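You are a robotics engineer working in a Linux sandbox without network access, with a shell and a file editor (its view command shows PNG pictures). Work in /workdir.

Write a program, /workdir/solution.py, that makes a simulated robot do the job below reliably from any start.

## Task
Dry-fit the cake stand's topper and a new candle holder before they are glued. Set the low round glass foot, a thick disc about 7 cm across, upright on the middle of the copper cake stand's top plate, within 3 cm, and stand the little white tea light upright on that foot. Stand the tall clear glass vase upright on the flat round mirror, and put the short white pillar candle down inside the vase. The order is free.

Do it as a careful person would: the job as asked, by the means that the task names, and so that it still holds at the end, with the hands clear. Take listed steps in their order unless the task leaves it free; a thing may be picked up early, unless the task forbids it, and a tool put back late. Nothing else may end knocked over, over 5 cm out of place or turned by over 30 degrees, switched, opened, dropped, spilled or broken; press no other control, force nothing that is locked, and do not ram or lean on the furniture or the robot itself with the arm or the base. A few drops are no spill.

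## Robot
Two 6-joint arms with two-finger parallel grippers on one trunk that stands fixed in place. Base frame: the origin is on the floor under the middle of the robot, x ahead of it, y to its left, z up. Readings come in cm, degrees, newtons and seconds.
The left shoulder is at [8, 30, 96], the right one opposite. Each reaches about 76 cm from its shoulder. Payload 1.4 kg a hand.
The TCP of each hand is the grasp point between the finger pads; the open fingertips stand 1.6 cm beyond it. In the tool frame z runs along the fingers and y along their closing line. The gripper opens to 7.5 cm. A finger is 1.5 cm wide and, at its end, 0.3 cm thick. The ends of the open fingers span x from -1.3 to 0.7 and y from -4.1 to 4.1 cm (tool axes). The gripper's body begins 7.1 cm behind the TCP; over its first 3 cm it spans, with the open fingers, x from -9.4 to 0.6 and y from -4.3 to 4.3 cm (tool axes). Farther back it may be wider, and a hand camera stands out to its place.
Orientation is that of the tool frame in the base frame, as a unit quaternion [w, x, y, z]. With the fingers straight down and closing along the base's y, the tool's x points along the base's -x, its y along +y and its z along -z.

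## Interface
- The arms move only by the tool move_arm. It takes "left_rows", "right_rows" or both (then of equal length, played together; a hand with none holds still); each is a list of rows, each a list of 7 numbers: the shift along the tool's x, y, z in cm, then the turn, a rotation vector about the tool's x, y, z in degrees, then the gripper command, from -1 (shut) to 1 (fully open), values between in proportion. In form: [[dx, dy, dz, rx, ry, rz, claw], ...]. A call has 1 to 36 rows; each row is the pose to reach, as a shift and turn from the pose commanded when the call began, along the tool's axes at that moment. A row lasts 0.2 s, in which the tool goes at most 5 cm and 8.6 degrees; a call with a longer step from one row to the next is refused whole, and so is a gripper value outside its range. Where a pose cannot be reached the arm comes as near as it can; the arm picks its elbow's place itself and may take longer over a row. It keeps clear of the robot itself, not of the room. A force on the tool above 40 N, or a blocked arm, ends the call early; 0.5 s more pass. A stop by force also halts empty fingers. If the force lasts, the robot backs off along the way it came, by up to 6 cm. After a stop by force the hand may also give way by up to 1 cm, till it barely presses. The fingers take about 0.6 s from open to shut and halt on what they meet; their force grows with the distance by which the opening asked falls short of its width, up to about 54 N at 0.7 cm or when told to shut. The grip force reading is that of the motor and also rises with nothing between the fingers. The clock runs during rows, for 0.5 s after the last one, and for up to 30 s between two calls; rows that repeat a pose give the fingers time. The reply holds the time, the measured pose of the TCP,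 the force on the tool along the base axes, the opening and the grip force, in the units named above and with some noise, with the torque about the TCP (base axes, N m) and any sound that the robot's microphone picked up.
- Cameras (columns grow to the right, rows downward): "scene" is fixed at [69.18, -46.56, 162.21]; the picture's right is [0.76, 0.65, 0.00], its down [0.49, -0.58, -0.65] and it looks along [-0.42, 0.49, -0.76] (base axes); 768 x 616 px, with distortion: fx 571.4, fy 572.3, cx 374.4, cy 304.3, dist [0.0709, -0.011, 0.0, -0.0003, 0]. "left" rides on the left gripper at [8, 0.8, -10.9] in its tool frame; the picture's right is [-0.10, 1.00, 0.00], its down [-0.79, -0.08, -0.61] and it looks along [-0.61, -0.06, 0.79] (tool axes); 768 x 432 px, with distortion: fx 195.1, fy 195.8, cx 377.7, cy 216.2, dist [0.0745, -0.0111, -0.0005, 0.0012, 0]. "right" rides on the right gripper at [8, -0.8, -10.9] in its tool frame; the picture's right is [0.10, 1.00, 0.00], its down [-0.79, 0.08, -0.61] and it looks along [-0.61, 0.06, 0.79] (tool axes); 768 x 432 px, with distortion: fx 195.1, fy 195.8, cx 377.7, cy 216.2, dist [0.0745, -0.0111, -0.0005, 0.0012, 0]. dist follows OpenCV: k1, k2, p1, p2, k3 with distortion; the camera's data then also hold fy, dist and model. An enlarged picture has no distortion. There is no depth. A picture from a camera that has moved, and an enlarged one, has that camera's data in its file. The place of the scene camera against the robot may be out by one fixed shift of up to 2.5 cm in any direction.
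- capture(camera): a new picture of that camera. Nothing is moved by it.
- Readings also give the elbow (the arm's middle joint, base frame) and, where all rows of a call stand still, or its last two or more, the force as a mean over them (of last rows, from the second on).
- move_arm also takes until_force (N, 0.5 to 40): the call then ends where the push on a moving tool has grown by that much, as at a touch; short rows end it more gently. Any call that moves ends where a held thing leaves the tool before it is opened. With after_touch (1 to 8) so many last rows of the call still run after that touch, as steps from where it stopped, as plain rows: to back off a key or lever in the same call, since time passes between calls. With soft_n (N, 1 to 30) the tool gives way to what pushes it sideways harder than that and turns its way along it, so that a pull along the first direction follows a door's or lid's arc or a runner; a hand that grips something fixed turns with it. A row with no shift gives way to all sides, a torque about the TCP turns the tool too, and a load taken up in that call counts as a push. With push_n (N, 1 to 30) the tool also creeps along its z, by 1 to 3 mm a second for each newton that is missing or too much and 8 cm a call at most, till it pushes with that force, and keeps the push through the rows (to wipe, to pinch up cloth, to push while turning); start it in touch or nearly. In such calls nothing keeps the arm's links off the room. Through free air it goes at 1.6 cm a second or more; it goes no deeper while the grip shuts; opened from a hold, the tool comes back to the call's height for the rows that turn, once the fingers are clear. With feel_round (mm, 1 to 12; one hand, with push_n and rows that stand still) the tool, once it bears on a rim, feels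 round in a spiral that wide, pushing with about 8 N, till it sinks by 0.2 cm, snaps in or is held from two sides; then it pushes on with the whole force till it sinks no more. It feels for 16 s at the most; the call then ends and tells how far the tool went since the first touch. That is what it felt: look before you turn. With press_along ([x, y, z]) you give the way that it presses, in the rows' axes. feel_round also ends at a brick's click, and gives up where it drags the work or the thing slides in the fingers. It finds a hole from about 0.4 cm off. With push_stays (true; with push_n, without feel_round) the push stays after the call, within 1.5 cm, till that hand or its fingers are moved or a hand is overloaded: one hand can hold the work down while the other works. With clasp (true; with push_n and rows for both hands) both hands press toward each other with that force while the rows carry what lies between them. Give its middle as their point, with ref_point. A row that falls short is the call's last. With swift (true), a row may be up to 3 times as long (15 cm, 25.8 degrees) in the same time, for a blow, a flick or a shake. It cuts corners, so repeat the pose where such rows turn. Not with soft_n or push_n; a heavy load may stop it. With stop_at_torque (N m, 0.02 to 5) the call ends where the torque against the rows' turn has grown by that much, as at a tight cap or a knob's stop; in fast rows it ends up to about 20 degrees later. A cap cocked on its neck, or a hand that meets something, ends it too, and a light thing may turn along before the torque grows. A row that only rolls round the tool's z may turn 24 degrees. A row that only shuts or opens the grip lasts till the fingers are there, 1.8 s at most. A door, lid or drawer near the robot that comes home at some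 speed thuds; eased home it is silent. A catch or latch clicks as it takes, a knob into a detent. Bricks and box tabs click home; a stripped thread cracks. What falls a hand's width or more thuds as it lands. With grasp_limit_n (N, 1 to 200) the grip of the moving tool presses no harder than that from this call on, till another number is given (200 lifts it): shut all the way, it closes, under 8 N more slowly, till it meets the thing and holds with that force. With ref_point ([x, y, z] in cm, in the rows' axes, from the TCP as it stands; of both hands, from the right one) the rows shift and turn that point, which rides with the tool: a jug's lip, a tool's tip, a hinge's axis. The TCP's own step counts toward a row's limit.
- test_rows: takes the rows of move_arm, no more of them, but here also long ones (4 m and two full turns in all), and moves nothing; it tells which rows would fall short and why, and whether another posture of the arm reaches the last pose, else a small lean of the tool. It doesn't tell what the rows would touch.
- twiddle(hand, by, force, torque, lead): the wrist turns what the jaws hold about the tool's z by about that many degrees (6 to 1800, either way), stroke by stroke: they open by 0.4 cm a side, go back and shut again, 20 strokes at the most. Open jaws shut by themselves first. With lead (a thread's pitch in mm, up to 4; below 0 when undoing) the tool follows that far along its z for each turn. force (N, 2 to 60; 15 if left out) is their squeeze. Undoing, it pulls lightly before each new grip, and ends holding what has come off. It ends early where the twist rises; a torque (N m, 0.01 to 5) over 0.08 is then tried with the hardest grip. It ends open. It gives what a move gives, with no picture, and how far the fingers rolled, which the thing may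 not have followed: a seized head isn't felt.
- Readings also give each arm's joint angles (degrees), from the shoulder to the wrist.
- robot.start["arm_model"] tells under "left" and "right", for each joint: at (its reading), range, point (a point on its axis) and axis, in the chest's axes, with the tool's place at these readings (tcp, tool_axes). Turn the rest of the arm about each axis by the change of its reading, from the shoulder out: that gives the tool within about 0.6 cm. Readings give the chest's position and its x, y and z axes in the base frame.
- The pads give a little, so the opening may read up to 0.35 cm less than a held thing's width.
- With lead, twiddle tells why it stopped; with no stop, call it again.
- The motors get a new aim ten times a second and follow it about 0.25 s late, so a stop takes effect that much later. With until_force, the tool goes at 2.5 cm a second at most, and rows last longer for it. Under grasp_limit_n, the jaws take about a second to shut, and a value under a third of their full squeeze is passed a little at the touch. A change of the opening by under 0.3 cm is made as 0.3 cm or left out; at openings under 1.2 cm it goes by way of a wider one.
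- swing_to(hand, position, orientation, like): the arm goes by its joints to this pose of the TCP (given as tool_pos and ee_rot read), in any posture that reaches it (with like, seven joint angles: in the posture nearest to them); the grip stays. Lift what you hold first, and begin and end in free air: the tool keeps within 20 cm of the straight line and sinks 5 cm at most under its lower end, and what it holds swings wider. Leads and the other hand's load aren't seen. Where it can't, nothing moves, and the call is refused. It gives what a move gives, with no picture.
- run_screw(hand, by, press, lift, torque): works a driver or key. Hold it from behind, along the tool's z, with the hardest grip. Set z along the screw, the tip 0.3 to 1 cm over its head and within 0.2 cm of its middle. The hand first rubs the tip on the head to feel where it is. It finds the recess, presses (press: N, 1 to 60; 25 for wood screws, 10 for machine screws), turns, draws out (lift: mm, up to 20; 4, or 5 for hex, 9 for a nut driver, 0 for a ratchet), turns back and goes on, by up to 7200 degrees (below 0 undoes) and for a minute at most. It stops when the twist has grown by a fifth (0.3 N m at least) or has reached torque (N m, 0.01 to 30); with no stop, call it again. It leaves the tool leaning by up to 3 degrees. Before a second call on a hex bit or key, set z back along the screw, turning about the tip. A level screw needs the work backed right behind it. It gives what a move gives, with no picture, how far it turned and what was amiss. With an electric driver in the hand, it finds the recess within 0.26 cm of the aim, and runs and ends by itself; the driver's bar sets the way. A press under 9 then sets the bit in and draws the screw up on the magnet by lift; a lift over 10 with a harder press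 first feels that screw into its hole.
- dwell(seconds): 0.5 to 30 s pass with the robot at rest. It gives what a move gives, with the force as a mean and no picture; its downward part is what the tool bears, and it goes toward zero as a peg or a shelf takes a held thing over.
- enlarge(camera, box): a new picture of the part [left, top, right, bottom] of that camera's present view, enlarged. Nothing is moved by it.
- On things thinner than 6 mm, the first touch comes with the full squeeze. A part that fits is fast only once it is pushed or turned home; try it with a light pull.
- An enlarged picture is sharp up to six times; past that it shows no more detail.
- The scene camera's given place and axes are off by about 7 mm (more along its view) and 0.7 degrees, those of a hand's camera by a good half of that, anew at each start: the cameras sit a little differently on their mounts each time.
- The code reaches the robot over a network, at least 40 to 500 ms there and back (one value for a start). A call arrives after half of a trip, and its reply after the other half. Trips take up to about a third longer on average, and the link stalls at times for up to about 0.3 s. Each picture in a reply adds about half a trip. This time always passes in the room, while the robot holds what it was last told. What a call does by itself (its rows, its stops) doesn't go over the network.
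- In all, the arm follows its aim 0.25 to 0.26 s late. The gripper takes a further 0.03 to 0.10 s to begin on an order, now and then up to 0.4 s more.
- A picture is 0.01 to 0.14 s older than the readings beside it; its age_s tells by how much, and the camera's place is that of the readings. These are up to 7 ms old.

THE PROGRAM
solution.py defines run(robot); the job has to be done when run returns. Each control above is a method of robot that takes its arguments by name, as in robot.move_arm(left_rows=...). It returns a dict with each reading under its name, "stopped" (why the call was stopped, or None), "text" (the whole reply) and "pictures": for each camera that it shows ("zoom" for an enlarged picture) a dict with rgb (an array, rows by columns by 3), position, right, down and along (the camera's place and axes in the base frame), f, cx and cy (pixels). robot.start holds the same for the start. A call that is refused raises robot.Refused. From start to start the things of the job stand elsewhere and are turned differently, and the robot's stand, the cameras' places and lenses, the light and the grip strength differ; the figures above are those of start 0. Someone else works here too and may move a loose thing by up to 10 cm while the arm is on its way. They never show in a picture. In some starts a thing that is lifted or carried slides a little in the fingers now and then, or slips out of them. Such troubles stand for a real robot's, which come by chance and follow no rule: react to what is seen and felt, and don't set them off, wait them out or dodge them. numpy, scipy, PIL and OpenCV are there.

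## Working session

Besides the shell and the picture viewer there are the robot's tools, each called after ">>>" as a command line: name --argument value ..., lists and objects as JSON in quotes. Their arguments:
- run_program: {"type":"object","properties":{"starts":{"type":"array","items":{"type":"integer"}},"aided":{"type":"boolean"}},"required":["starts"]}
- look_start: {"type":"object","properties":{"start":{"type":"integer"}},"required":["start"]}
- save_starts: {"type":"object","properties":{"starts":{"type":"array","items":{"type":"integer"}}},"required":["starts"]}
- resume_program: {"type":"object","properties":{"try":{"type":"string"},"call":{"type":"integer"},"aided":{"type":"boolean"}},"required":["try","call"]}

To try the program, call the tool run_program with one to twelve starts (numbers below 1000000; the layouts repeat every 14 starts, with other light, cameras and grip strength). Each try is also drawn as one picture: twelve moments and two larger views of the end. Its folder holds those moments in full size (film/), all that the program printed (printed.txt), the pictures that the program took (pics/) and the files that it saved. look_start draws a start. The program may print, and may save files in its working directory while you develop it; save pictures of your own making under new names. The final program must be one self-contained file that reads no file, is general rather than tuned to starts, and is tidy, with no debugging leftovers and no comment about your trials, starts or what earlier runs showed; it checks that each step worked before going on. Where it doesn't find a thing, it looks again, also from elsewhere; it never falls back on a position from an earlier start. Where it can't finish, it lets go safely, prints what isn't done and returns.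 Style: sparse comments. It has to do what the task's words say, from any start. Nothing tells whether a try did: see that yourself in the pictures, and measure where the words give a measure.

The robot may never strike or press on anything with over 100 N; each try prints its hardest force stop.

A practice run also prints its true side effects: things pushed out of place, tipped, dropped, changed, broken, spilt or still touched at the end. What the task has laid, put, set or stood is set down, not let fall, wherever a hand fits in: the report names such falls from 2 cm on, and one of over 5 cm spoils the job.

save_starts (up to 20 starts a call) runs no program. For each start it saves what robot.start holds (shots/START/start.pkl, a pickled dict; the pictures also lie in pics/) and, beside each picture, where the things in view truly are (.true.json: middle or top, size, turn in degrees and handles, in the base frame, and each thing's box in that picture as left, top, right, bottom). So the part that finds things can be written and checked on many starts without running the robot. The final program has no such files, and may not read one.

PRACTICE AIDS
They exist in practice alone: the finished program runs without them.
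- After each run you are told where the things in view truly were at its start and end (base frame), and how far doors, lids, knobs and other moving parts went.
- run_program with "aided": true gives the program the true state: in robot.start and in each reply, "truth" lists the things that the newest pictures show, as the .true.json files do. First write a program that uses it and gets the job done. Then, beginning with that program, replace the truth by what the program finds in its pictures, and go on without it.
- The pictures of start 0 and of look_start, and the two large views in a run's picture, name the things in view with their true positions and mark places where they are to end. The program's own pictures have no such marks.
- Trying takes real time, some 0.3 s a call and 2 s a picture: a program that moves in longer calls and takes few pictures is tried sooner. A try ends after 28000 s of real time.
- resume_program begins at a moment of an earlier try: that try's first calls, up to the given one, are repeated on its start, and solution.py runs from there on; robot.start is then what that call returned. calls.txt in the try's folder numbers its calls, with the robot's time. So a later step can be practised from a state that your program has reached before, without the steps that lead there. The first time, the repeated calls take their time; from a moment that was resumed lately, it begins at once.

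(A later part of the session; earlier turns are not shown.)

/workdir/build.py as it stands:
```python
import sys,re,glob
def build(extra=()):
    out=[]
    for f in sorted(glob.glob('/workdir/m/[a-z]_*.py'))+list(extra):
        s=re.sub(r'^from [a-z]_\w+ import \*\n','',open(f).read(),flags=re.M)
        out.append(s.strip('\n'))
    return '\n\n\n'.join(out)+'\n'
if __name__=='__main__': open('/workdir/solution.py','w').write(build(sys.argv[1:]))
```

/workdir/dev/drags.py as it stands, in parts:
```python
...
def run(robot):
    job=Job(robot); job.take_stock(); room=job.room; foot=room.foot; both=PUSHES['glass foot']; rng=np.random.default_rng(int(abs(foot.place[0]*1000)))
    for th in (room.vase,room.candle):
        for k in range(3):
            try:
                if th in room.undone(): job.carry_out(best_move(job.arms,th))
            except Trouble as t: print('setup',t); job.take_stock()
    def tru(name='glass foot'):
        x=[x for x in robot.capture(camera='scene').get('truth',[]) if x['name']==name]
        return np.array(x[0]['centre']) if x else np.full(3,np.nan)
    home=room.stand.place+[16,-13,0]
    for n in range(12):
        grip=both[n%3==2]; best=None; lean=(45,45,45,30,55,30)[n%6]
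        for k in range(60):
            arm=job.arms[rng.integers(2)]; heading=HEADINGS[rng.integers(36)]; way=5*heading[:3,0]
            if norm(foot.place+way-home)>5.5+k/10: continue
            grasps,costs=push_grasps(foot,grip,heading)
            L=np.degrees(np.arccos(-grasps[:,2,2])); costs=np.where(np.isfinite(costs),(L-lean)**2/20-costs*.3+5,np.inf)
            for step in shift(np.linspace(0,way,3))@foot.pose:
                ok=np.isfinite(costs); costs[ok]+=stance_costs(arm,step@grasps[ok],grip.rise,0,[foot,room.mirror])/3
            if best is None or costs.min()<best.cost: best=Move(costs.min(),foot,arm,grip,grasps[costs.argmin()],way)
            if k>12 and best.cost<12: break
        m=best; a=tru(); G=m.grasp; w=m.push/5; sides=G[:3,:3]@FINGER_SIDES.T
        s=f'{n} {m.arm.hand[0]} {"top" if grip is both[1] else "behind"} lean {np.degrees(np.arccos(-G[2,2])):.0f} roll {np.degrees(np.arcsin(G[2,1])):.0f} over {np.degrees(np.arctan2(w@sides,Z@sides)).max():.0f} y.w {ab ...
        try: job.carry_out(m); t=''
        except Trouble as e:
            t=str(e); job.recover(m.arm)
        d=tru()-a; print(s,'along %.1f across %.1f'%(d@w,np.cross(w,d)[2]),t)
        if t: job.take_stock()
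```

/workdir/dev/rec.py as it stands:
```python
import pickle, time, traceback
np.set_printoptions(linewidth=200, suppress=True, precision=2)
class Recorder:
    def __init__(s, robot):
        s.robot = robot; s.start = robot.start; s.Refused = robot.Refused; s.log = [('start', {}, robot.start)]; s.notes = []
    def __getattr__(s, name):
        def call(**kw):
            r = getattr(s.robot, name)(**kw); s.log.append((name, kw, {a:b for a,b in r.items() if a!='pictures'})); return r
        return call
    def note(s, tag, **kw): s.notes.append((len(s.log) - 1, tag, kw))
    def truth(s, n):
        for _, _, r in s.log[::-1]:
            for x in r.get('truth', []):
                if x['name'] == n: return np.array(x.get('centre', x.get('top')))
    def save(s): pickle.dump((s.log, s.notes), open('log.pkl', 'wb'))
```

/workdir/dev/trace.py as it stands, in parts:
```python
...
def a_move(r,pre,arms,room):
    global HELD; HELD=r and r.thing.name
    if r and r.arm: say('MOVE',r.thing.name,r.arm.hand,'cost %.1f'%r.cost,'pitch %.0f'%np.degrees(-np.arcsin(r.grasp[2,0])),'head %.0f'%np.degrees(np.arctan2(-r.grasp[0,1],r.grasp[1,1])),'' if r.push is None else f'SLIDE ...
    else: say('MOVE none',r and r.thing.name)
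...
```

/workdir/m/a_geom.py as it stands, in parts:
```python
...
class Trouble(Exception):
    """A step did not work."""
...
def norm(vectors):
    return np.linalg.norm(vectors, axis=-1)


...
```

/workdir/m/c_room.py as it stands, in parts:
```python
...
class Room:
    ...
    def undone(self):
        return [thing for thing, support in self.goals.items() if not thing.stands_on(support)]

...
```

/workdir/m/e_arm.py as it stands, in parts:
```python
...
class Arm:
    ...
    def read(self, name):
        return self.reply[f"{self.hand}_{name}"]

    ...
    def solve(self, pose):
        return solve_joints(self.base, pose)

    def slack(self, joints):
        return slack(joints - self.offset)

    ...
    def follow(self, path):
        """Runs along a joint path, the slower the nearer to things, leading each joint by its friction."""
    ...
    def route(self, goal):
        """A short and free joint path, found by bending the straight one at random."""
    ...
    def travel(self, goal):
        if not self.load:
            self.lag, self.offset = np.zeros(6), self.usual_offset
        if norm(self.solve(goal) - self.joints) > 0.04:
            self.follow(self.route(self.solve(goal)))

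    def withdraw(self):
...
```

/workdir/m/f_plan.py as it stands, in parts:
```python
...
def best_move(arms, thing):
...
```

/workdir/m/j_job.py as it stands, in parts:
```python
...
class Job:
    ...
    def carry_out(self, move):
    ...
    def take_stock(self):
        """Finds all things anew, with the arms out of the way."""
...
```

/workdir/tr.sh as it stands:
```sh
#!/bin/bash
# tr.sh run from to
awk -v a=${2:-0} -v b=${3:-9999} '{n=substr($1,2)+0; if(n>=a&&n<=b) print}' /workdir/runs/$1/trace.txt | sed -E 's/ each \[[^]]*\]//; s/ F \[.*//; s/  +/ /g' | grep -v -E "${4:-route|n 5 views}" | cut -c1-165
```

>>> run_program --starts '[112,117]' --aided true

```text
start 112: the program ran to its end; ended at 1237 s after 967 calls; force stops 0; side effects: glass vase tipped; tealight tipped; picture: runs/050_start112/film.png
truly, at the start (base frame, cm): glass foot middle [56.1, 13.5, 77.2], turned -151.0 degrees; cake stand's top plate top [38.3, 20.3, 97.6], turned -45.0 degrees; tea light middle [35.0, 1.8, 77.8], turned -157.0 degrees; glass foot's top top [56.1, 13.5, 78.5], turned -151.0 degrees; glass vase middle [50.8, -29.3, 85.0], turned 124.0 degrees; round mirror top [42.4, -7.1, 76.3], turned -45.0 degrees; short pillar candle middle [60.3, -2.8, 80.7], turned 132.0 degrees; glue gun switch middle [50.2, 37.4, 79.0], slid to 0.6 (shut 0.0, open 0.6); loaded glue stick middle [46.7, 35.7, 77.6], slid to 0.0 (shut 0.0, open 9.6); glue gun middle [55.2, 39.2, 77.3], turned -9.0 degrees; glue gun trigger middle [53.2, 38.8, 77.3], turned to -0.0 degrees (shut 0.0, open 17.0); cake stand middle [38.4, 20.1, 87.5], turned -45.0 degrees; short candle holder middle [64.5, 27.9, 85.8], turned -25.0 degrees; wire stand middle [59.3, 35.8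, 77.4], turned to -0.0 degrees (shut 0.0, open 75.0); tall candle holder middle [65.1, 36.9, 87.8], turned -5.0 degrees; ribbon spool middle [70.6, 21.2, 78.9], turned -45.0 degrees
truly, at the end (base frame, cm): glass foot middle [56.1, 13.5, 77.2], turned -151.0 degrees; cake stand's top plate top [37.8, 20.9, 97.6], turned -51.0 degrees; tea light middle [-12.5, -18.6, 6.4], turned -5.0 degrees; glass foot's top top [56.1, 13.5, 78.5], turned -151.0 degrees; glass vase middle [43.0, -3.3, 80.3], turned -152.0 degrees; round mirror top [42.4, -7.1, 76.3], turned -45.0 degrees; short pillar candle middle [44.8, -6.2, 79.5], turned -152.0 degrees; cake stand middle [37.8, 20.7, 87.5], turned -51.0 degrees; loaded glue stick middle [46.7, 35.7, 77.6], slid to 0.0 (shut 0.0, open 9.6); glue gun middle [55.2, 39.2, 77.3], turned -9.0 degrees; glue gun trigger middle [53.2, 38.8, 77.3], turned to -0.0 degrees (shut 0.0, open 17.0)
truly, parts that move: glue gun switch slides from 0 (shut) to 6 (open) mm: 6 at the start, 6 to 6 on the way, 6 at the end; loaded glue stick slides from 0 (shut) to 96 (open) mm: 0 at the start, 0 to 0 on the way, 0 at the end; glue gun trigger turns from 0 (shut) to 17 (open) degrees: -0 at the start, -0 to -0 on the way, -0 at the end; wire stand turns from 0 (shut) to 75 (open) degrees: -0 at the start, -0 to -0 on the way, -0 at the end
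solution.py:1366: RuntimeWarning: invalid value encountered in arccos
  L=np.degrees(np.arccos(-grasps[:,2,2])); costs=np.where(np.isfinite(costs),(L-lean)**2/20-costs*.3+5,np.inf)
solution.py:1372: RuntimeWarning: invalid value encountered in arccos
  s=f'{n} {m.arm.hand[0]} {"top" if grip is both[1] else "behind"} lean {np.degrees(np.arccos(-G[2,2])):.0f} roll {np.degrees(np.arcsin(G[2,1])):.0f} over {np.degrees(np.arctan2(w@sides,Z@sides)).max():.0f} y.w {abs(G[:3,1]@w):.1f}'
0 l behind lean nan roll 0 over 0 y.w 0.9 along 0.0 across 0.0 the left arm has not arrived
1 l behind lean nan roll 0 over 0 y.w 1.0 along 0.0 across 0.0 the left arm has not arrived
2 l top lean nan roll 0 over 0 y.w 0.9 along 0.0 across 0.0 the left arm has not arrived
3 l behind lean nan roll 0 over 37 y.w 0.6 along 0.0 across 0.0 the left arm has not arrived
4 l behind lean nan roll 0 over 19 y.w 0.9 along 0.0 across 0.0 the left arm has not arrived
5 r top lean nan roll 0 over 0 y.w 1.0 along 0.0 across 0.0 the right arm has not arrived
6 l behind lean nan roll 0 over 10 y.w 1.0 along 0.0 across 0.0 the left arm has not arrived
7 r behind lean nan roll 0 over 41 y.w 0.5 along 0.0 across 0.0 the right arm has not arrived
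8 r top lean nan roll 0 over 33 y.w 0.8 along 0.0 across 0.0 the right arm has not arrived
9 r behind lean nan roll 0 over 19 y.w 0.9 along 0.0 across 0.0 the right arm has not arrived
10 r behind lean nan roll 0 over 27 y.w 0.9 along 0.0 across 0.0 the right arm has not arrived
11 l top lean nan roll 0 over 37 y.w 0.6 along 0.0 across 0.0 the left arm has not arrived

start 117: the program ran to its end; ended at 1372 s after 1043 calls; force stops 0; side effects: glass vase tipped; picture: runs/050_start117/film.png
truly, at the start (base frame, cm): glass foot middle [58.6, 10.4, 77.2], turned 44.0 degrees; cake stand's top plate top [41.9, 16.8, 97.6], turned -45.0 degrees; tea light middle [34.9, -7.8, 77.8], turned -156.0 degrees; glass foot's top top [58.6, 10.4, 78.5], turned 44.0 degrees; glass vase middle [59.4, -23.5, 85.0], turned 35.0 degrees; round mirror top [46.0, -10.6, 76.3], turned -45.0 degrees; short pillar candle middle [61.8, 0.3, 80.7], turned 42.0 degrees; cake stand middle [41.9, 16.6, 87.5], turned -45.0 degrees; loaded glue stick middle [50.2, 32.2, 77.6], slid to 0.0 (shut 0.0, open 9.6); round mirror middle [46.0, -10.6, 76.1], turned -45.0 degrees; glue gun middle [58.7, 35.7, 77.3], turned -9.0 degrees; glue gun trigger middle [56.8, 35.2, 77.3], turned to -0.0 degrees (shut 0.0, open 17.0); bead trim middle [45.4, 3.5, 77.2]; wire stand middle [62.9, 32.2, 77.4], turned to -0.0 degrees (shut 0.0, open 75.0); short candle holder middle [68.0, 24.4, 85.8], turned -25.0 degrees; tall candle holder middle [68.6, 33.4, 87.8], turned -5.0 degrees
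truly, at the end (base frame, cm): glass foot middle [58.6, 10.4, 77.2], turned 44.0 degrees; cake stand's top plate top [40.3, 19.6, 97.6], turned -51.0 degrees; tea light middle [34.9, -7.8, 77.8], turned -156.0 degrees; glass foot's top top [58.6, 10.4, 78.5], turned 44.0 degrees; glass vase middle [42.3, -6.6, 80.3], turned 20.0 degrees; round mirror top [46.0, -10.6, 76.3], turned -45.0 degrees; short pillar candle middle [43.5, -9.6, 79.5], turned 20.0 degrees; cake stand middle [40.3, 19.4, 87.5], turned -51.0 degrees; loaded glue stick middle [50.2, 32.2, 77.6], slid to 0.0 (shut 0.0, open 9.6)
truly, parts that move: loaded glue stick slides from 0 (shut) to 96 (open) mm: 0 at the start, 0 to 0 on the way, 0 at the end; glue gun trigger turns from 0 (shut) to 17 (open) degrees: -0 at the start, -0 to -0 on the way, -0 at the end; wire stand turns from 0 (shut) to 75 (open) degrees: -0 at the start, -0 to -0 on the way, -0 at the end; glue gun switch slides from 0 (shut) to 6 (open) mm: 6 at the start, 6 to 6 on the way, 6 at the end
setup the right arm was stopped
solution.py:1366: RuntimeWarning: invalid value encountered in arccos
  L=np.degrees(np.arccos(-grasps[:,2,2])); costs=np.where(np.isfinite(costs),(L-lean)**2/20-costs*.3+5,np.inf)
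solution.py:1372: RuntimeWarning: invalid value encountered in arccos
  s=f'{n} {m.arm.hand[0]} {"top" if grip is both[1] else "behind"} lean {np.degrees(np.arccos(-G[2,2])):.0f} roll {np.degrees(np.arcsin(G[2,1])):.0f} over {np.degrees(np.arctan2(w@sides,Z@sides)).max():.0f} y.w {abs(G[:3,1]@w):.1f}'
0 r behind lean nan roll 0 over 37 y.w 0.6 along 0.0 across 0.0 the right arm has not arrived
1 r behind lean nan roll 0 over 0 y.w 0.6 along 0.0 across 0.0 the right arm has not arrived
2 l top lean nan roll 0 over 27 y.w 0.9 along 0.0 across 0.0 the left arm has not arrived
3 r behind lean nan roll 0 over 19 y.w 0.9 along 0.0 across 0.0 the right arm has not arrived
4 l behind lean nan roll 0 over 0 y.w 0.5 along 0.0 across 0.0 the left arm has not arrived
5 r top lean nan roll 0 over 33 y.w 0.8 along 0.0 across 0.0 the right arm has not arrived
6 r behind lean nan roll 0 over 27 y.w 0.9 along 0.0 across 0.0 the right arm has not arrived
7 l behind lean nan roll 0 over 0 y.w 0.5 along 0.0 across 0.0 the left arm has not arrived
8 l top lean nan roll 0 over 27 y.w 0.9 along 0.0 across 0.0 the left arm has not arrived
9 l behind lean nan roll 0 over 19 y.w 0.9 along 0.0 across 0.0 the left arm has not arrived
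10 l behind lean nan roll 0 over 10 y.w 1.0 along 0.0 across 0.0 the left arm has not arrived
11 r top lean nan roll 0 over 27 y.w 0.9 along 0.0 across 0.0 the right arm has not arrived
```

```bash
cd /workdir; python3 - <<'E'
def sub(path,*pairs):
    s=open(path).read()
    for a,b in pairs:
        assert s.count(a)==1,(path,a,s.count(a)); s=s.replace(a,b)
    open(path,'w').write(s)
sub('m/e_arm.py',("""        if norm(self.solve(goal) - self.joints) > 0.04:
            self.follow(self.route(self.solve(goal)))
""","""        joints = self.solve(goal)
        if self.slack(joints) < -0.1:
            raise Trouble(f"the {self.hand} arm cannot reach that far")
        if norm(joints - self.joints) > 0.04:
            self.follow(self.route(joints))
"""))
sub('dev/drags.py',("np.arccos(-grasps[:,2,2])","np.arccos((-grasps[:,2,2]).clip(-1,1))"),("np.arccos(-G[2,2])","np.arccos(min(1,-G[2,2]))"),
 ("costs=np.where(np.isfinite(costs),(L-lean)**2/20-costs*.3+5,np.inf)","costs=np.where(np.isfinite(costs),(L-lean)**2/20-costs.clip(0,20)*.3+6,np.inf)"),
 ("        m=best; a=tru()","        if best is None or not np.isfinite(best.cost): print(n,'none'); continue\n        m=best; a=tru()"))
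E
python3 build.py dev/drags.py
```

```text
(no output)
```

>>> run_program --starts '[112,117]' --aided true

```text
start 112: the program ran to its end; ended at 657 s after 478 calls; force stops 0; side effects: none; picture: runs/051_start112/film.png
truly, at the start (base frame, cm): glass foot middle [56.1, 13.5, 77.2], turned -151.0 degrees; cake stand's top plate top [38.3, 20.3, 97.6], turned -45.0 degrees; tea light middle [35.0, 1.8, 77.8], turned -157.0 degrees; glass foot's top top [56.1, 13.5, 78.5], turned -151.0 degrees; glass vase middle [50.8, -29.3, 85.0], turned 124.0 degrees; round mirror top [42.4, -7.1, 76.3], turned -45.0 degrees; short pillar candle middle [60.3, -2.8, 80.7], turned 132.0 degrees; glue gun switch middle [50.2, 37.4, 79.0], slid to 0.6 (shut 0.0, open 0.6); loaded glue stick middle [46.7, 35.7, 77.6], slid to 0.0 (shut 0.0, open 9.6); glue gun middle [55.2, 39.2, 77.3], turned -9.0 degrees; glue gun trigger middle [53.2, 38.8, 77.3], turned to -0.0 degrees (shut 0.0, open 17.0); cake stand middle [38.4, 20.1, 87.5], turned -45.0 degrees; short candle holder middle [64.5, 27.9, 85.8], turned -25.0 degrees; wire stand middle [59.3, 35.8, 77.4], turned to -0.0 degrees (shut 0.0, open 75.0); tall candle holder middle [65.1, 36.9, 87.8], turned -5.0 degrees; ribbon spool middle [70.6, 21.2, 78.9], turned -45.0 degrees
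truly, at the end (base frame, cm): glass foot middle [56.1, 3.1, 77.2], turned -156.0 degrees; cake stand's top plate top [38.3, 20.3, 97.6], turned -45.0 degrees; tea light middle [35.0, 1.8, 77.8], turned -157.0 degrees; glass foot's top top [56.1, 3.1, 78.5], turned -156.0 degrees; glass vase middle [42.1, -7.1, 85.3], turned 146.0 degrees; round mirror top [42.4, -7.1, 76.3], turned -45.0 degrees; short pillar candle middle [41.9, -7.4, 81.9], turned 103.0 degrees; cake stand middle [38.4, 20.1, 87.5], turned -45.0 degrees; loaded glue stick middle [46.7, 35.7, 77.6], slid to 0.0 (shut 0.0, open 9.6); glue gun middle [55.2, 39.2, 77.3], turned -9.0 degrees; glue gun trigger middle [53.2, 38.8, 77.3], turned to -0.0 degrees (shut 0.0, open 17.0)
truly, parts that move: glue gun switch slides from 0 (shut) to 6 (open) mm: 6 at the start, 6 to 6 on the way, 6 at the end; loaded glue stick slides from 0 (shut) to 96 (open) mm: 0 at the start, 0 to 0 on the way, 0 at the end; glue gun trigger turns from 0 (shut) to 17 (open) degrees: -0 at the start, -0 to -0 on the way, -0 at the end; wire stand turns from 0 (shut) to 75 (open) degrees: -0 at the start, -0 to -0 on the way, -0 at the end
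0 l behind lean 48 roll 20 over 48 y.w 0.3 along 4.4 across -0.5 
1 l behind lean 36 roll 20 over 35 y.w 0.6 along 4.8 across 0.1 
2 r top lean 45 roll 0 over -0 y.w 0.0 along -0.2 across -0.1 the fingers did not get to the glass foot
3 r behind lean 30 roll 0 over 15 y.w 0.2 along 5.0 across -0.1 
4 r behind lean 48 roll -20 over 45 y.w 0.2 along 4.8 across 0.0 
5 l top lean 30 roll 0 over 30 y.w 0.0 along 3.8 across 0.4 
6 r behind lean 45 roll 0 over 43 y.w 0.3 along 4.5 across 0.0 
7 r behind lean 45 roll 0 over 41 y.w 0.5 along 4.8 across 0.3 
8 r top lean 45 roll 0 over -0 y.w 0.2 along 0.0 across 0.0 the fingers did not get to the glass foot
9 l behind lean 30 roll 0 over 24 y.w 0.6 along 5.2 across -0.5 
10 r behind lean 48 roll -20 over 48 y.w 0.5 along 4.7 across -0.2 
11 l top lean 30 roll 0 over 13 y.w 0.5 along 6.2 across -2.0

start 117: the program crashed; ended at 730 s after 550 calls; force stops 0; side effects: cake stand is still touched; picture: runs/051_start117/film.png
truly, at the start (base frame, cm): glass foot middle [58.6, 10.4, 77.2], turned 44.0 degrees; cake stand's top plate top [41.9, 16.8, 97.6], turned -45.0 degrees; tea light middle [34.9, -7.8, 77.8], turned -156.0 degrees; glass foot's top top [58.6, 10.4, 78.5], turned 44.0 degrees; glass vase middle [59.4, -23.5, 85.0], turned 35.0 degrees; round mirror top [46.0, -10.6, 76.3], turned -45.0 degrees; short pillar candle middle [61.8, 0.3, 80.7], turned 42.0 degrees; cake stand middle [41.9, 16.6, 87.5], turned -45.0 degrees; loaded glue stick middle [50.2, 32.2, 77.6], slid to 0.0 (shut 0.0, open 9.6); round mirror middle [46.0, -10.6, 76.1], turned -45.0 degrees; glue gun middle [58.7, 35.7, 77.3], turned -9.0 degrees; glue gun trigger middle [56.8, 35.2, 77.3], turned to -0.0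 degrees (shut 0.0, open 17.0); bead trim middle [45.4, 3.5, 77.2]; wire stand middle [62.9, 32.2, 77.4], turned to -0.0 degrees (shut 0.0, open 75.0); short candle holder middle [68.0, 24.4, 85.8], turned -25.0 degrees; tall candle holder middle [68.6, 33.4, 87.8], turned -5.0 degrees
truly, at the end (base frame, cm): glass foot middle [61.9, 4.2, 77.2], turned 45.0 degrees; cake stand's top plate top [41.9, 16.8, 97.6], turned -45.0 degrees; tea light middle [34.9, -7.8, 77.8], turned -156.0 degrees; glass foot's top top [61.9, 4.2, 78.5], turned 45.0 degrees; glass vase middle [45.9, -10.7, 85.3], turned 56.0 degrees; short pillar candle middle [46.0, -10.5, 81.9], turned 72.0 degrees; gem middle [70.2, -2.4, 76.7], turned -123.0 degrees; gem middle [73.6, 0.9, 76.7], turned -122.0 degrees; gem middle [73.7, -5.4, 76.7], turned -81.0 degrees; gem tray middle [75.3, -3.9, 76.6], turned -45.0 degrees; bead trim middle [45.4, 3.5, 77.2]; gem middle [77.3, -2.1, 76.7], turned -80.0 degrees; ribbon spool middle [74.1, 17.6, 78.9], turned -45.0 degrees; gem middle [77.0, -8.8, 76.7], turned -38.0 degrees; short candle holder middle [68.0, 24.4, 85.8], turned -25.0 degrees; gem middle [80.0, -5.7, 76.7], turned -40.0 degrees
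truly, parts that move: loaded glue stick slides from 0 (shut) to 96 (open) mm: 0 at the start, 0 to 0 on the way, 0 at the end; glue gun trigger turns from 0 (shut) to 17 (open) degrees: -0 at the start, -0 to -0 on the way, -0 at the end; wire stand turns from 0 (shut) to 75 (open) degrees: -0 at the start, -0 to -0 on the way, -0 at the end; glue gun switch slides from 0 (shut) to 6 (open) mm: 6 at the start, 6 to 6 on the way, 6 at the end
setup the pillar candle does not go down
setup the pillar candle does not go down
0 r behind lean 48 roll 20 over 47 y.w 0.0 along 0.1 across 0.0 the glass foot is not where it was
1 r behind lean 48 roll 20 over 48 y.w 0.2 along 4.2 across 1.6 
2 r top lean 45 roll 0 over 37 y.w 0.6 along 0.1 across 0.1 the fingers did not get to the glass foot
3 r behind lean 36 roll 20 over 19 y.w 0.2 along 3.8 across 1.0 
4 r behind lean 48 roll -20 over 41 y.w 0.3 along 4.2 across -0.3 
Traceback (most recent call last):
  File "solution.py", line 1377, in run
    try: job.carry_out(m); t=''
         ~~~~~~~~~~~~~^^^
  File "solution.py", line 1247, in carry_out
    pose = self.reach_for(move)
  File "solution.py", line 1143, in reach_for
    arm.settle(above(goal, 0.73 * grip.rise))
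    ~~~~~~~~~~^^^^^^^^^^^^^^^^^^^^^^^^^^^^^^^
  File "solution.py", line 522, in settle
    self.follow(np.array([now, now + 0.9 * step]))
    ~~~~~~~~~~~^^^^^^^^^^^^^^^^^^^^^^^^^^^^^^^^^^^
  File "solution.py", line 500, in follow
    self.send(part)
    ~~~~~~~~~^^^^^^
  File "solution.py", line 479, in send
    raise Trouble(f"the {self.hand} arm was stopped")
<run_path>.Trouble: the left arm was stopped

During handling of the above exception, another exception occurred:

Traceback (most recent call last):
  File "solution.py", line 1379, in run
    t=str(e); job.recover(m.arm)
              ~~~~~~~~~~~^^^^^^^
  File "solution.py", line 1278, in recover
    arm.withdraw()
    ~~~~~~~~~~~~^^
  File "solution.py", line 569, in withdraw
    self.follow(path[:last + 1])
    ~~~~~~~~~~~^^^^^^^^^^^^^^^^^
  File "solution.py", line 500, in follow
    self.send(part)
    ~~~~~~~~~^^^^^^
  File "solution.py", line 479, in send
    raise Trouble(f"the {self.hand} arm was stopped")
<run_path>.Trouble: the left arm was stopped
```

```bash
cd /workdir; head -c 600 runs/051_start117/calls.txt; echo; sed -n '118,150p' runs/051_start117/calls.txt | cut -c1-200; tail -12 runs/051_start117/calls.txt | cut -c1-260; ls runs/051_start117/pics | wc -l; ls runs/051_start117/pics | sed -n '1,10p'
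```

```text
1 1.4 s move_arm
2 2.4 s move_arm
3 5.0 s move_arm
4 6.7 s move_arm
5 9.6 s move_arm
6 9.8 s capture
7 10.0 s enlarge
8 10.3 s enlarge
9 10.5 s enlarge
10 10.8 s enlarge
11 11.1 s enlarge
12 13.9 s move_arm
13 14.1 s capture
14 14.3 s enlarge
15 14.6 s enlarge
16 14.8 s enlarge
17 15.1 s enlarge
18 15.4 s enlarge
19 19.2 s move_arm
20 19.4 s capture
21 19.7 s enlarge
22 19.9 s enlarge
23 20.4 s enlarge
24 20.6 s enlarge
25 20.9 s enlarge
26 23.7 s move_arm
27 23.9 s capture
28 24.2 s enlarge
29 24.4 s enlarge
30 24.7 s enlarge
31 24.9 s enlarge
32 25.3 s enlarge
33 30.6 s move_arm
34 31.2 s ca
118 141.7 s move_arm
119 144.5 s move_arm
120 144.7 s capture
121 145.4 s enlarge
122 145.7 s capture
123 146.0 s enlarge
124 147.6 s move_arm
125 151.7 s move_arm
126 151.9 s capture
127 152.4 s enlarge
128 152.7 s capture
129 152.9 s enlarge
130 155.5 s move_arm
131 157.4 s move_arm
132 159.7 s move_arm
133 161.8 s move_arm
134 163.9 s move_arm
135 165.6 s move_arm
136 171.8 s move_arm
137 171.9 s capture
138 172.6 s enlarge
139 172.8 s capture
140 173.1 s enlarge
141 175.3 s move_arm
142 177.8 s move_arm
143 180.5 s move_arm
144 181.4 s move_arm
145 187.6 s move_arm
146 190.2 s move_arm
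147 191.5 s move_arm
148 194.3 s move_arm
149 196.0 s move_arm
150 203.0 s move_arm
539 714.5 s move_arm
540 719.3 s move_arm
541 720.2 s move_arm
542 720.4 s capture
543 720.8 s enlarge
544 721.1 s capture
545 721.3 s enlarge
546 722.5 s move_arm
547 724.4 s move_arm
548 726.1 s move_arm
549 728.5 s move_arm
550 730.1 s move_arm
730
000_left.json
000_left.png
000_right.json
000_right.png
000_scene.json
000_scene.png
007_right.json
007_right.png
008_zoom.json
008_zoom.png
```

View /workdir/runs/051_start117/film.png

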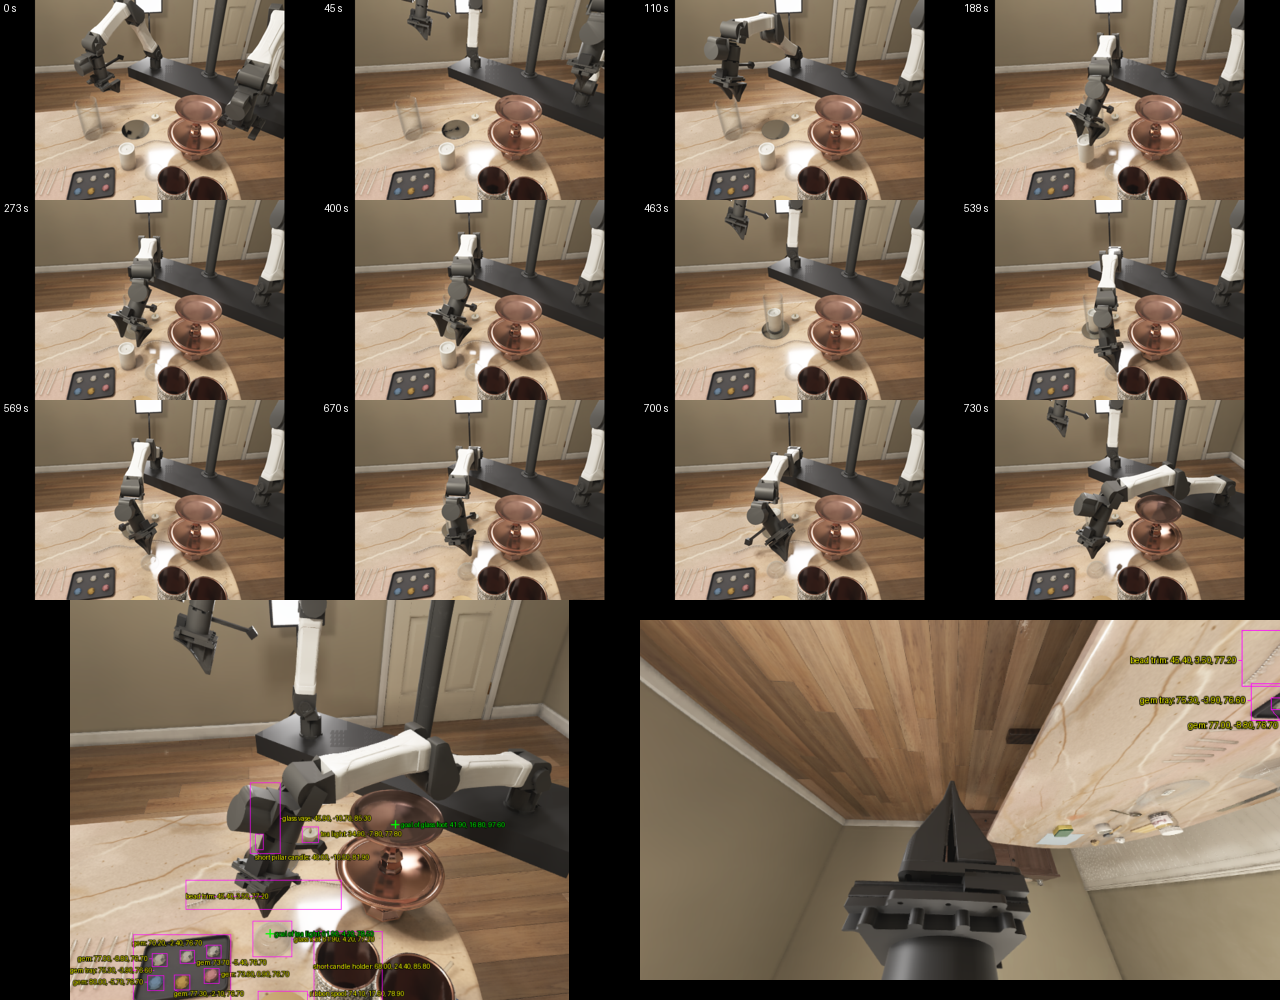

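```bash
cd /workdir; cat > dev/vc.py <<'E'
def run(robot):
    job=Job(robot); job.take_stock(); room=job.room
    for th in (room.vase,room.candle):
        for k in range(2):
            try:
                if th in room.undone():
                    m=best_move(job.arms,th); a_move(m,None,None,None); job.carry_out(m)
            except Trouble as t: print('setup',t); return
E
python3 build.py dev/vc.py dev/rec.py dev/trace.py
```

```text
(no output)
```

>>> run_program --starts '[117]' --aided true

```text
start 117: the program ran to its end; ended at 131 s after 104 calls; force stops 0; side effects: glass vase tipped; glass vase was dropped, not set down; glass vase was let fall 5 cm into its place; picture: runs/052_start117/film.png
truly, at the start (base frame, cm): glass foot middle [58.6, 10.4, 77.2], turned 44.0 degrees; cake stand's top plate top [41.9, 16.8, 97.6], turned -45.0 degrees; tea light middle [34.9, -7.8, 77.8], turned -156.0 degrees; glass foot's top top [58.6, 10.4, 78.5], turned 44.0 degrees; glass vase middle [59.4, -23.5, 85.0], turned 35.0 degrees; round mirror top [46.0, -10.6, 76.3], turned -45.0 degrees; short pillar candle middle [61.8, 0.3, 80.7], turned 42.0 degrees; cake stand middle [41.9, 16.6, 87.5], turned -45.0 degrees; loaded glue stick middle [50.2, 32.2, 77.6], slid to 0.0 (shut 0.0, open 9.6); round mirror middle [46.0, -10.6, 76.1], turned -45.0 degrees; glue gun middle [58.7, 35.7, 77.3], turned -9.0 degrees; glue gun trigger middle [56.8, 35.2, 77.3], turned to -0.0 degrees (shut 0.0, open 17.0); bead trim middle [45.4, 3.5, 77.2]; wire stand middle [62.9, 32.2, 77.4], turned to -0.0 degrees (shut 0.0, open 75.0); short candle holder middle [68.0, 24.4, 85.8], turned -25.0 degrees; tall candle holder middle [68.6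, 33.4, 87.8], turned -5.0 degrees
truly, at the end (base frame, cm): glass foot middle [58.6, 10.4, 77.2], turned 44.0 degrees; cake stand's top plate top [41.9, 16.8, 97.6], turned -45.0 degrees; tea light middle [34.9, -7.8, 77.8], turned -156.0 degrees; glass foot's top top [58.6, 10.4, 78.5], turned 44.0 degrees; glass vase middle [39.9, -20.3, 80.1], turned 79.0 degrees; round mirror top [46.0, -10.6, 76.3], turned -45.0 degrees; short pillar candle middle [61.8, 0.3, 80.7], turned 42.0 degrees; round mirror middle [46.0, -10.6, 76.1], turned -45.0 degrees; bead trim middle [45.4, 3.5, 77.2]; gem middle [70.2, -2.4, 76.7], turned -123.0 degrees; gem middle [73.7, -5.4, 76.7], turned -81.0 degrees; cake stand middle [41.9, 16.6, 87.5], turned -45.0 degrees; gem tray middle [75.3, -3.9, 76.6], turned -45.0 degrees; gem middle [73.6, 0.9, 76.7], turned -122.0 degrees; gem middle [77.0, -8.8, 76.7], turned -38.0 degrees; gem middle [77.3, -2.1, 76.7], turned -80.0 degrees
truly, parts that move: loaded glue stick slides from 0 (shut) to 96 (open) mm: 0 at the start, 0 to 0 on the way, 0 at the end; glue gun trigger turns from 0 (shut) to 17 (open) degrees: -0 at the start, -0 to -0 on the way, -0 at the end; wire stand turns from 0 (shut) to 75 (open) degrees: -0 at the start, -0 to -0 on the way, -0 at the end
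setup the right arm was stopped
```

```bash
cd /workdir; ./tr.sh 052_start117 80 999 "XXX" | tail -52
```

```text
[80] tie 258 [ 0.03 0. -0.01]
[80] tie 143 [-0.02 0.02 0.01]
[80] tie 169 [-0.03 0.01 -0.02]
[80] tie 113 [ 0. -0.05 0.03]
[80] tie 90 [-1.46 0.78 -0.1 ]
[80] tie 131 [-1.36 0.92 -0.34]
[80] tie 124 [-1.55 0.59 -0.6 ]
[80] tie 147 [-1.26 0.81 -0.77]
[80] sight cake stand n 75 views 9 fit 0.19 [40.91 16.86 76. ] true [41.9 16.8 76. ] None
[80] sight candle holder n 75 views 9 fit 0.34 [67.5 24.52 76. ] true None None
[80] sight candle holder n 75 views 9 fit 0.24 [68.29 33.94 76. ] true None None
[80] sight ribbon spool n 75 views 9 fit 0.33 [73.29 17.4 76. ] true None None
[80] sight cake stand n 75 views 9 fit 0.19 [40.91 16.86 76. ] true [41.9 16.8 76. ] None
[80] sight mirror n 75 views 9 fit 0.71 [ 44.62 -10.6 76. ] true [ 46. -10.6 76. ] None
[80] sight vase n 75 views 9 fit 0.32 [ 57.96 -23.77 76. ] true [ 59.4 -23.5 76. ] 0
[80] sight pillar candle n 75 views 9 fit 0.53 [60.68 0.07 76. ] true [61.8 0.3 76. ] 0
[80] sight glass foot n 75 views 9 fit 0.30 [57.54 10.39 76. ] true [58.6 10.4 75.98] 0
[80] sight tea light n 75 views 9 fit 0.36 [33.53 -7.75 76. ] true [34.9 -7.8 76. ] 0
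[80] MOVE vase right cost 0.1 pitch 25 head 10 
[80] route left gaps 11.2 11.2 11.2
[82] fingers (3.4,) 3.46 0.1 moved [-0.15 -0. -0.03] 
[82] route right gaps 11.2 2.0 2.0
[83] settle err [ 0.08 -0.04 0.24] rot 0.3
[84] tie 265 [-0.68 0.4 0.02]
[87] sight vase n 16 views 2 fit 0.28 [ 57.95 -23.74 76. ] true [ 59.4 -23.5 76. ] 0
[94] sight pillar candle n 15 views 2 fit 0.52 [60.71 0.08 76. ] true [61.8 0.3 76. ] 0
[94] aim vase True [ 0. 0. -0.]
[95] glide err [ 0.02 -0.05 -0.31] z 96.1
[97] settle err [0.02 0.01 0.11] rot 0.2
[98] glide err [-0.02 0.04 0.25] z 92.1
[99] settle err [-0.21 -0.08 -0.1 ] rot 0.2
[100] fingers (0, 200) 0.56 51.1 moved [-0.03 0.19 0.02] 
[101] glide err [-0.81 -0.22 -1.33] z 96.4
[103] settle err [-0.09 0.04 -0.28] rot 0.6
[103] route right gaps 4.0 4.0 4.2
[104] TROUBLE the right arm was stopped | stopped in row 8 (right hand): the held thing left the tool; the commanded pose is now the measured one 131.4 ('vase', [39.
```

```bash
cd /workdir; cat > solution.py <<'E'
def run(robot):
    print(robot.start['text'][:900])
    r=robot.capture(camera='scene')
    robot.enlarge(camera='scene',box=[400,160,720,420])
E
```

```text
(no output)
```

>>> resume_program --try "051_start117" --call 549

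```text
start 117: the program ran to its end; ended at 729 s after 2 calls; force stops 0; side effects: cake stand is still touched; picture: runs/053_start117/film.png
truly, at the start (base frame, cm): glass foot middle [58.6, 10.4, 77.2], turned 44.0 degrees; cake stand's top plate top [41.9, 16.8, 97.6], turned -45.0 degrees; tea light middle [34.9, -7.8, 77.8], turned -156.0 degrees; glass foot's top top [58.6, 10.4, 78.5], turned 44.0 degrees; glass vase middle [59.4, -23.5, 85.0], turned 35.0 degrees; round mirror top [46.0, -10.6, 76.3], turned -45.0 degrees; short pillar candle middle [61.8, 0.3, 80.7], turned 42.0 degrees; cake stand middle [41.9, 16.6, 87.5], turned -45.0 degrees; loaded glue stick middle [50.2, 32.2, 77.6], slid to 0.0 (shut 0.0, open 9.6); round mirror middle [46.0, -10.6, 76.1], turned -45.0 degrees; glue gun middle [58.7, 35.7, 77.3], turned -9.0 degrees; glue gun trigger middle [56.8, 35.2, 77.3], turned to -0.0 degrees (shut 0.0, open 17.0); bead trim middle [45.4, 3.5, 77.2]; wire stand middle [62.9, 32.2, 77.4], turned to -0.0 degrees (shut 0.0, open 75.0); short candle holder middle [68.0, 24.4, 85.8], turned -25.0 degrees; tall candle holder middle [68.6, 33.4, 87.8], turned -5.0 degrees
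truly, at the end (base frame, cm): glass foot middle [61.9, 4.2, 77.2], turned 45.0 degrees; cake stand's top plate top [41.9, 16.8, 97.6], turned -45.0 degrees; tea light middle [34.9, -7.8, 77.8], turned -156.0 degrees; glass foot's top top [61.9, 4.2, 78.5], turned 45.0 degrees; glass vase middle [45.9, -10.7, 85.3], turned 56.0 degrees; round mirror top [46.0, -10.6, 76.3], turned -45.0 degrees; short pillar candle middle [46.0, -10.5, 81.9], turned 72.0 degrees; gem middle [70.2, -2.4, 76.7], turned -123.0 degrees; gem middle [73.6, 0.9, 76.7], turned -122.0 degrees; bead trim middle [45.4, 3.5, 77.2]; gem middle [73.7, -5.4, 76.7], turned -81.0 degrees; gem tray middle [75.3, -3.9, 76.6], turned -45.0 degrees; gem middle [77.3, -2.1, 76.7], turned -80.0 degrees; ribbon spool middle [74.1, 17.6, 78.9], turned -45.0 degrees; gem middle [77.0, -8.8, 76.7], turned -38.0 degrees; short candle holder middle [68.0, 24.4, 85.8], turned -25.0 degrees
truly, parts that move: loaded glue stick slides from 0 (shut) to 96 (open) mm: 0 at the start, 0 to 0 on the way, 0 at the end; glue gun trigger turns from 0 (shut) to 17 (open) degrees: -0 at the start, -0 to -0 on the way, -0 at the end; wire stand turns from 0 (shut) to 75 (open) degrees: -0 at the start, -0 to -0 on the way, -0 at the end
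time: 728.5
left_tool_pos: [61.77, 3.7, 83.56]
left_ee_rot: [0.288, -0.024, 0.957, -0.034]
left_wrist_force: [0.7, -0.1, 0.3]
left_ft_torque: [0.04, -0.01, -0.02]
left_grip_width: 0.0
left_grip_force: 39.7
left_joint angles: [26.6, 72.5, 0.0, 26.3, 49.3, 101.6, 26.2]
left_elbow: [30.29, 17.8, 103.9]
right_tool_pos: [24.05, -51.17, 107.66]
right_ee_rot: [0.198, 0.383, 0.897, -0.099]
right_wrist_force: [-0.8, 0.8, -0.1]
right_ft_torque: [-0.01, 0.0, -0.01]
right_grip_width: 0.0
right_grip_force: 39.2
right_joint angles: [-49.0, -8.9, 0.0, 91.3, 72.0, 90.3, -2.7]
right_elbow: [4.59, -28.4, 122.12]
left joints allow a turn about the tool's z of: [10.0, -90.0]
the left upper arm leant on something, up to 26 N
chest position: [-0.0, -0.0, 96.0]
chest axes: [[1.0, 0.0, 0.0], [0.0, 1.0, 0.0], [0.0, 0.0, 1.0]]
stops so far: 1
stopped in row 6 (left hand): the arm was blocked (upper arm on somethi
```

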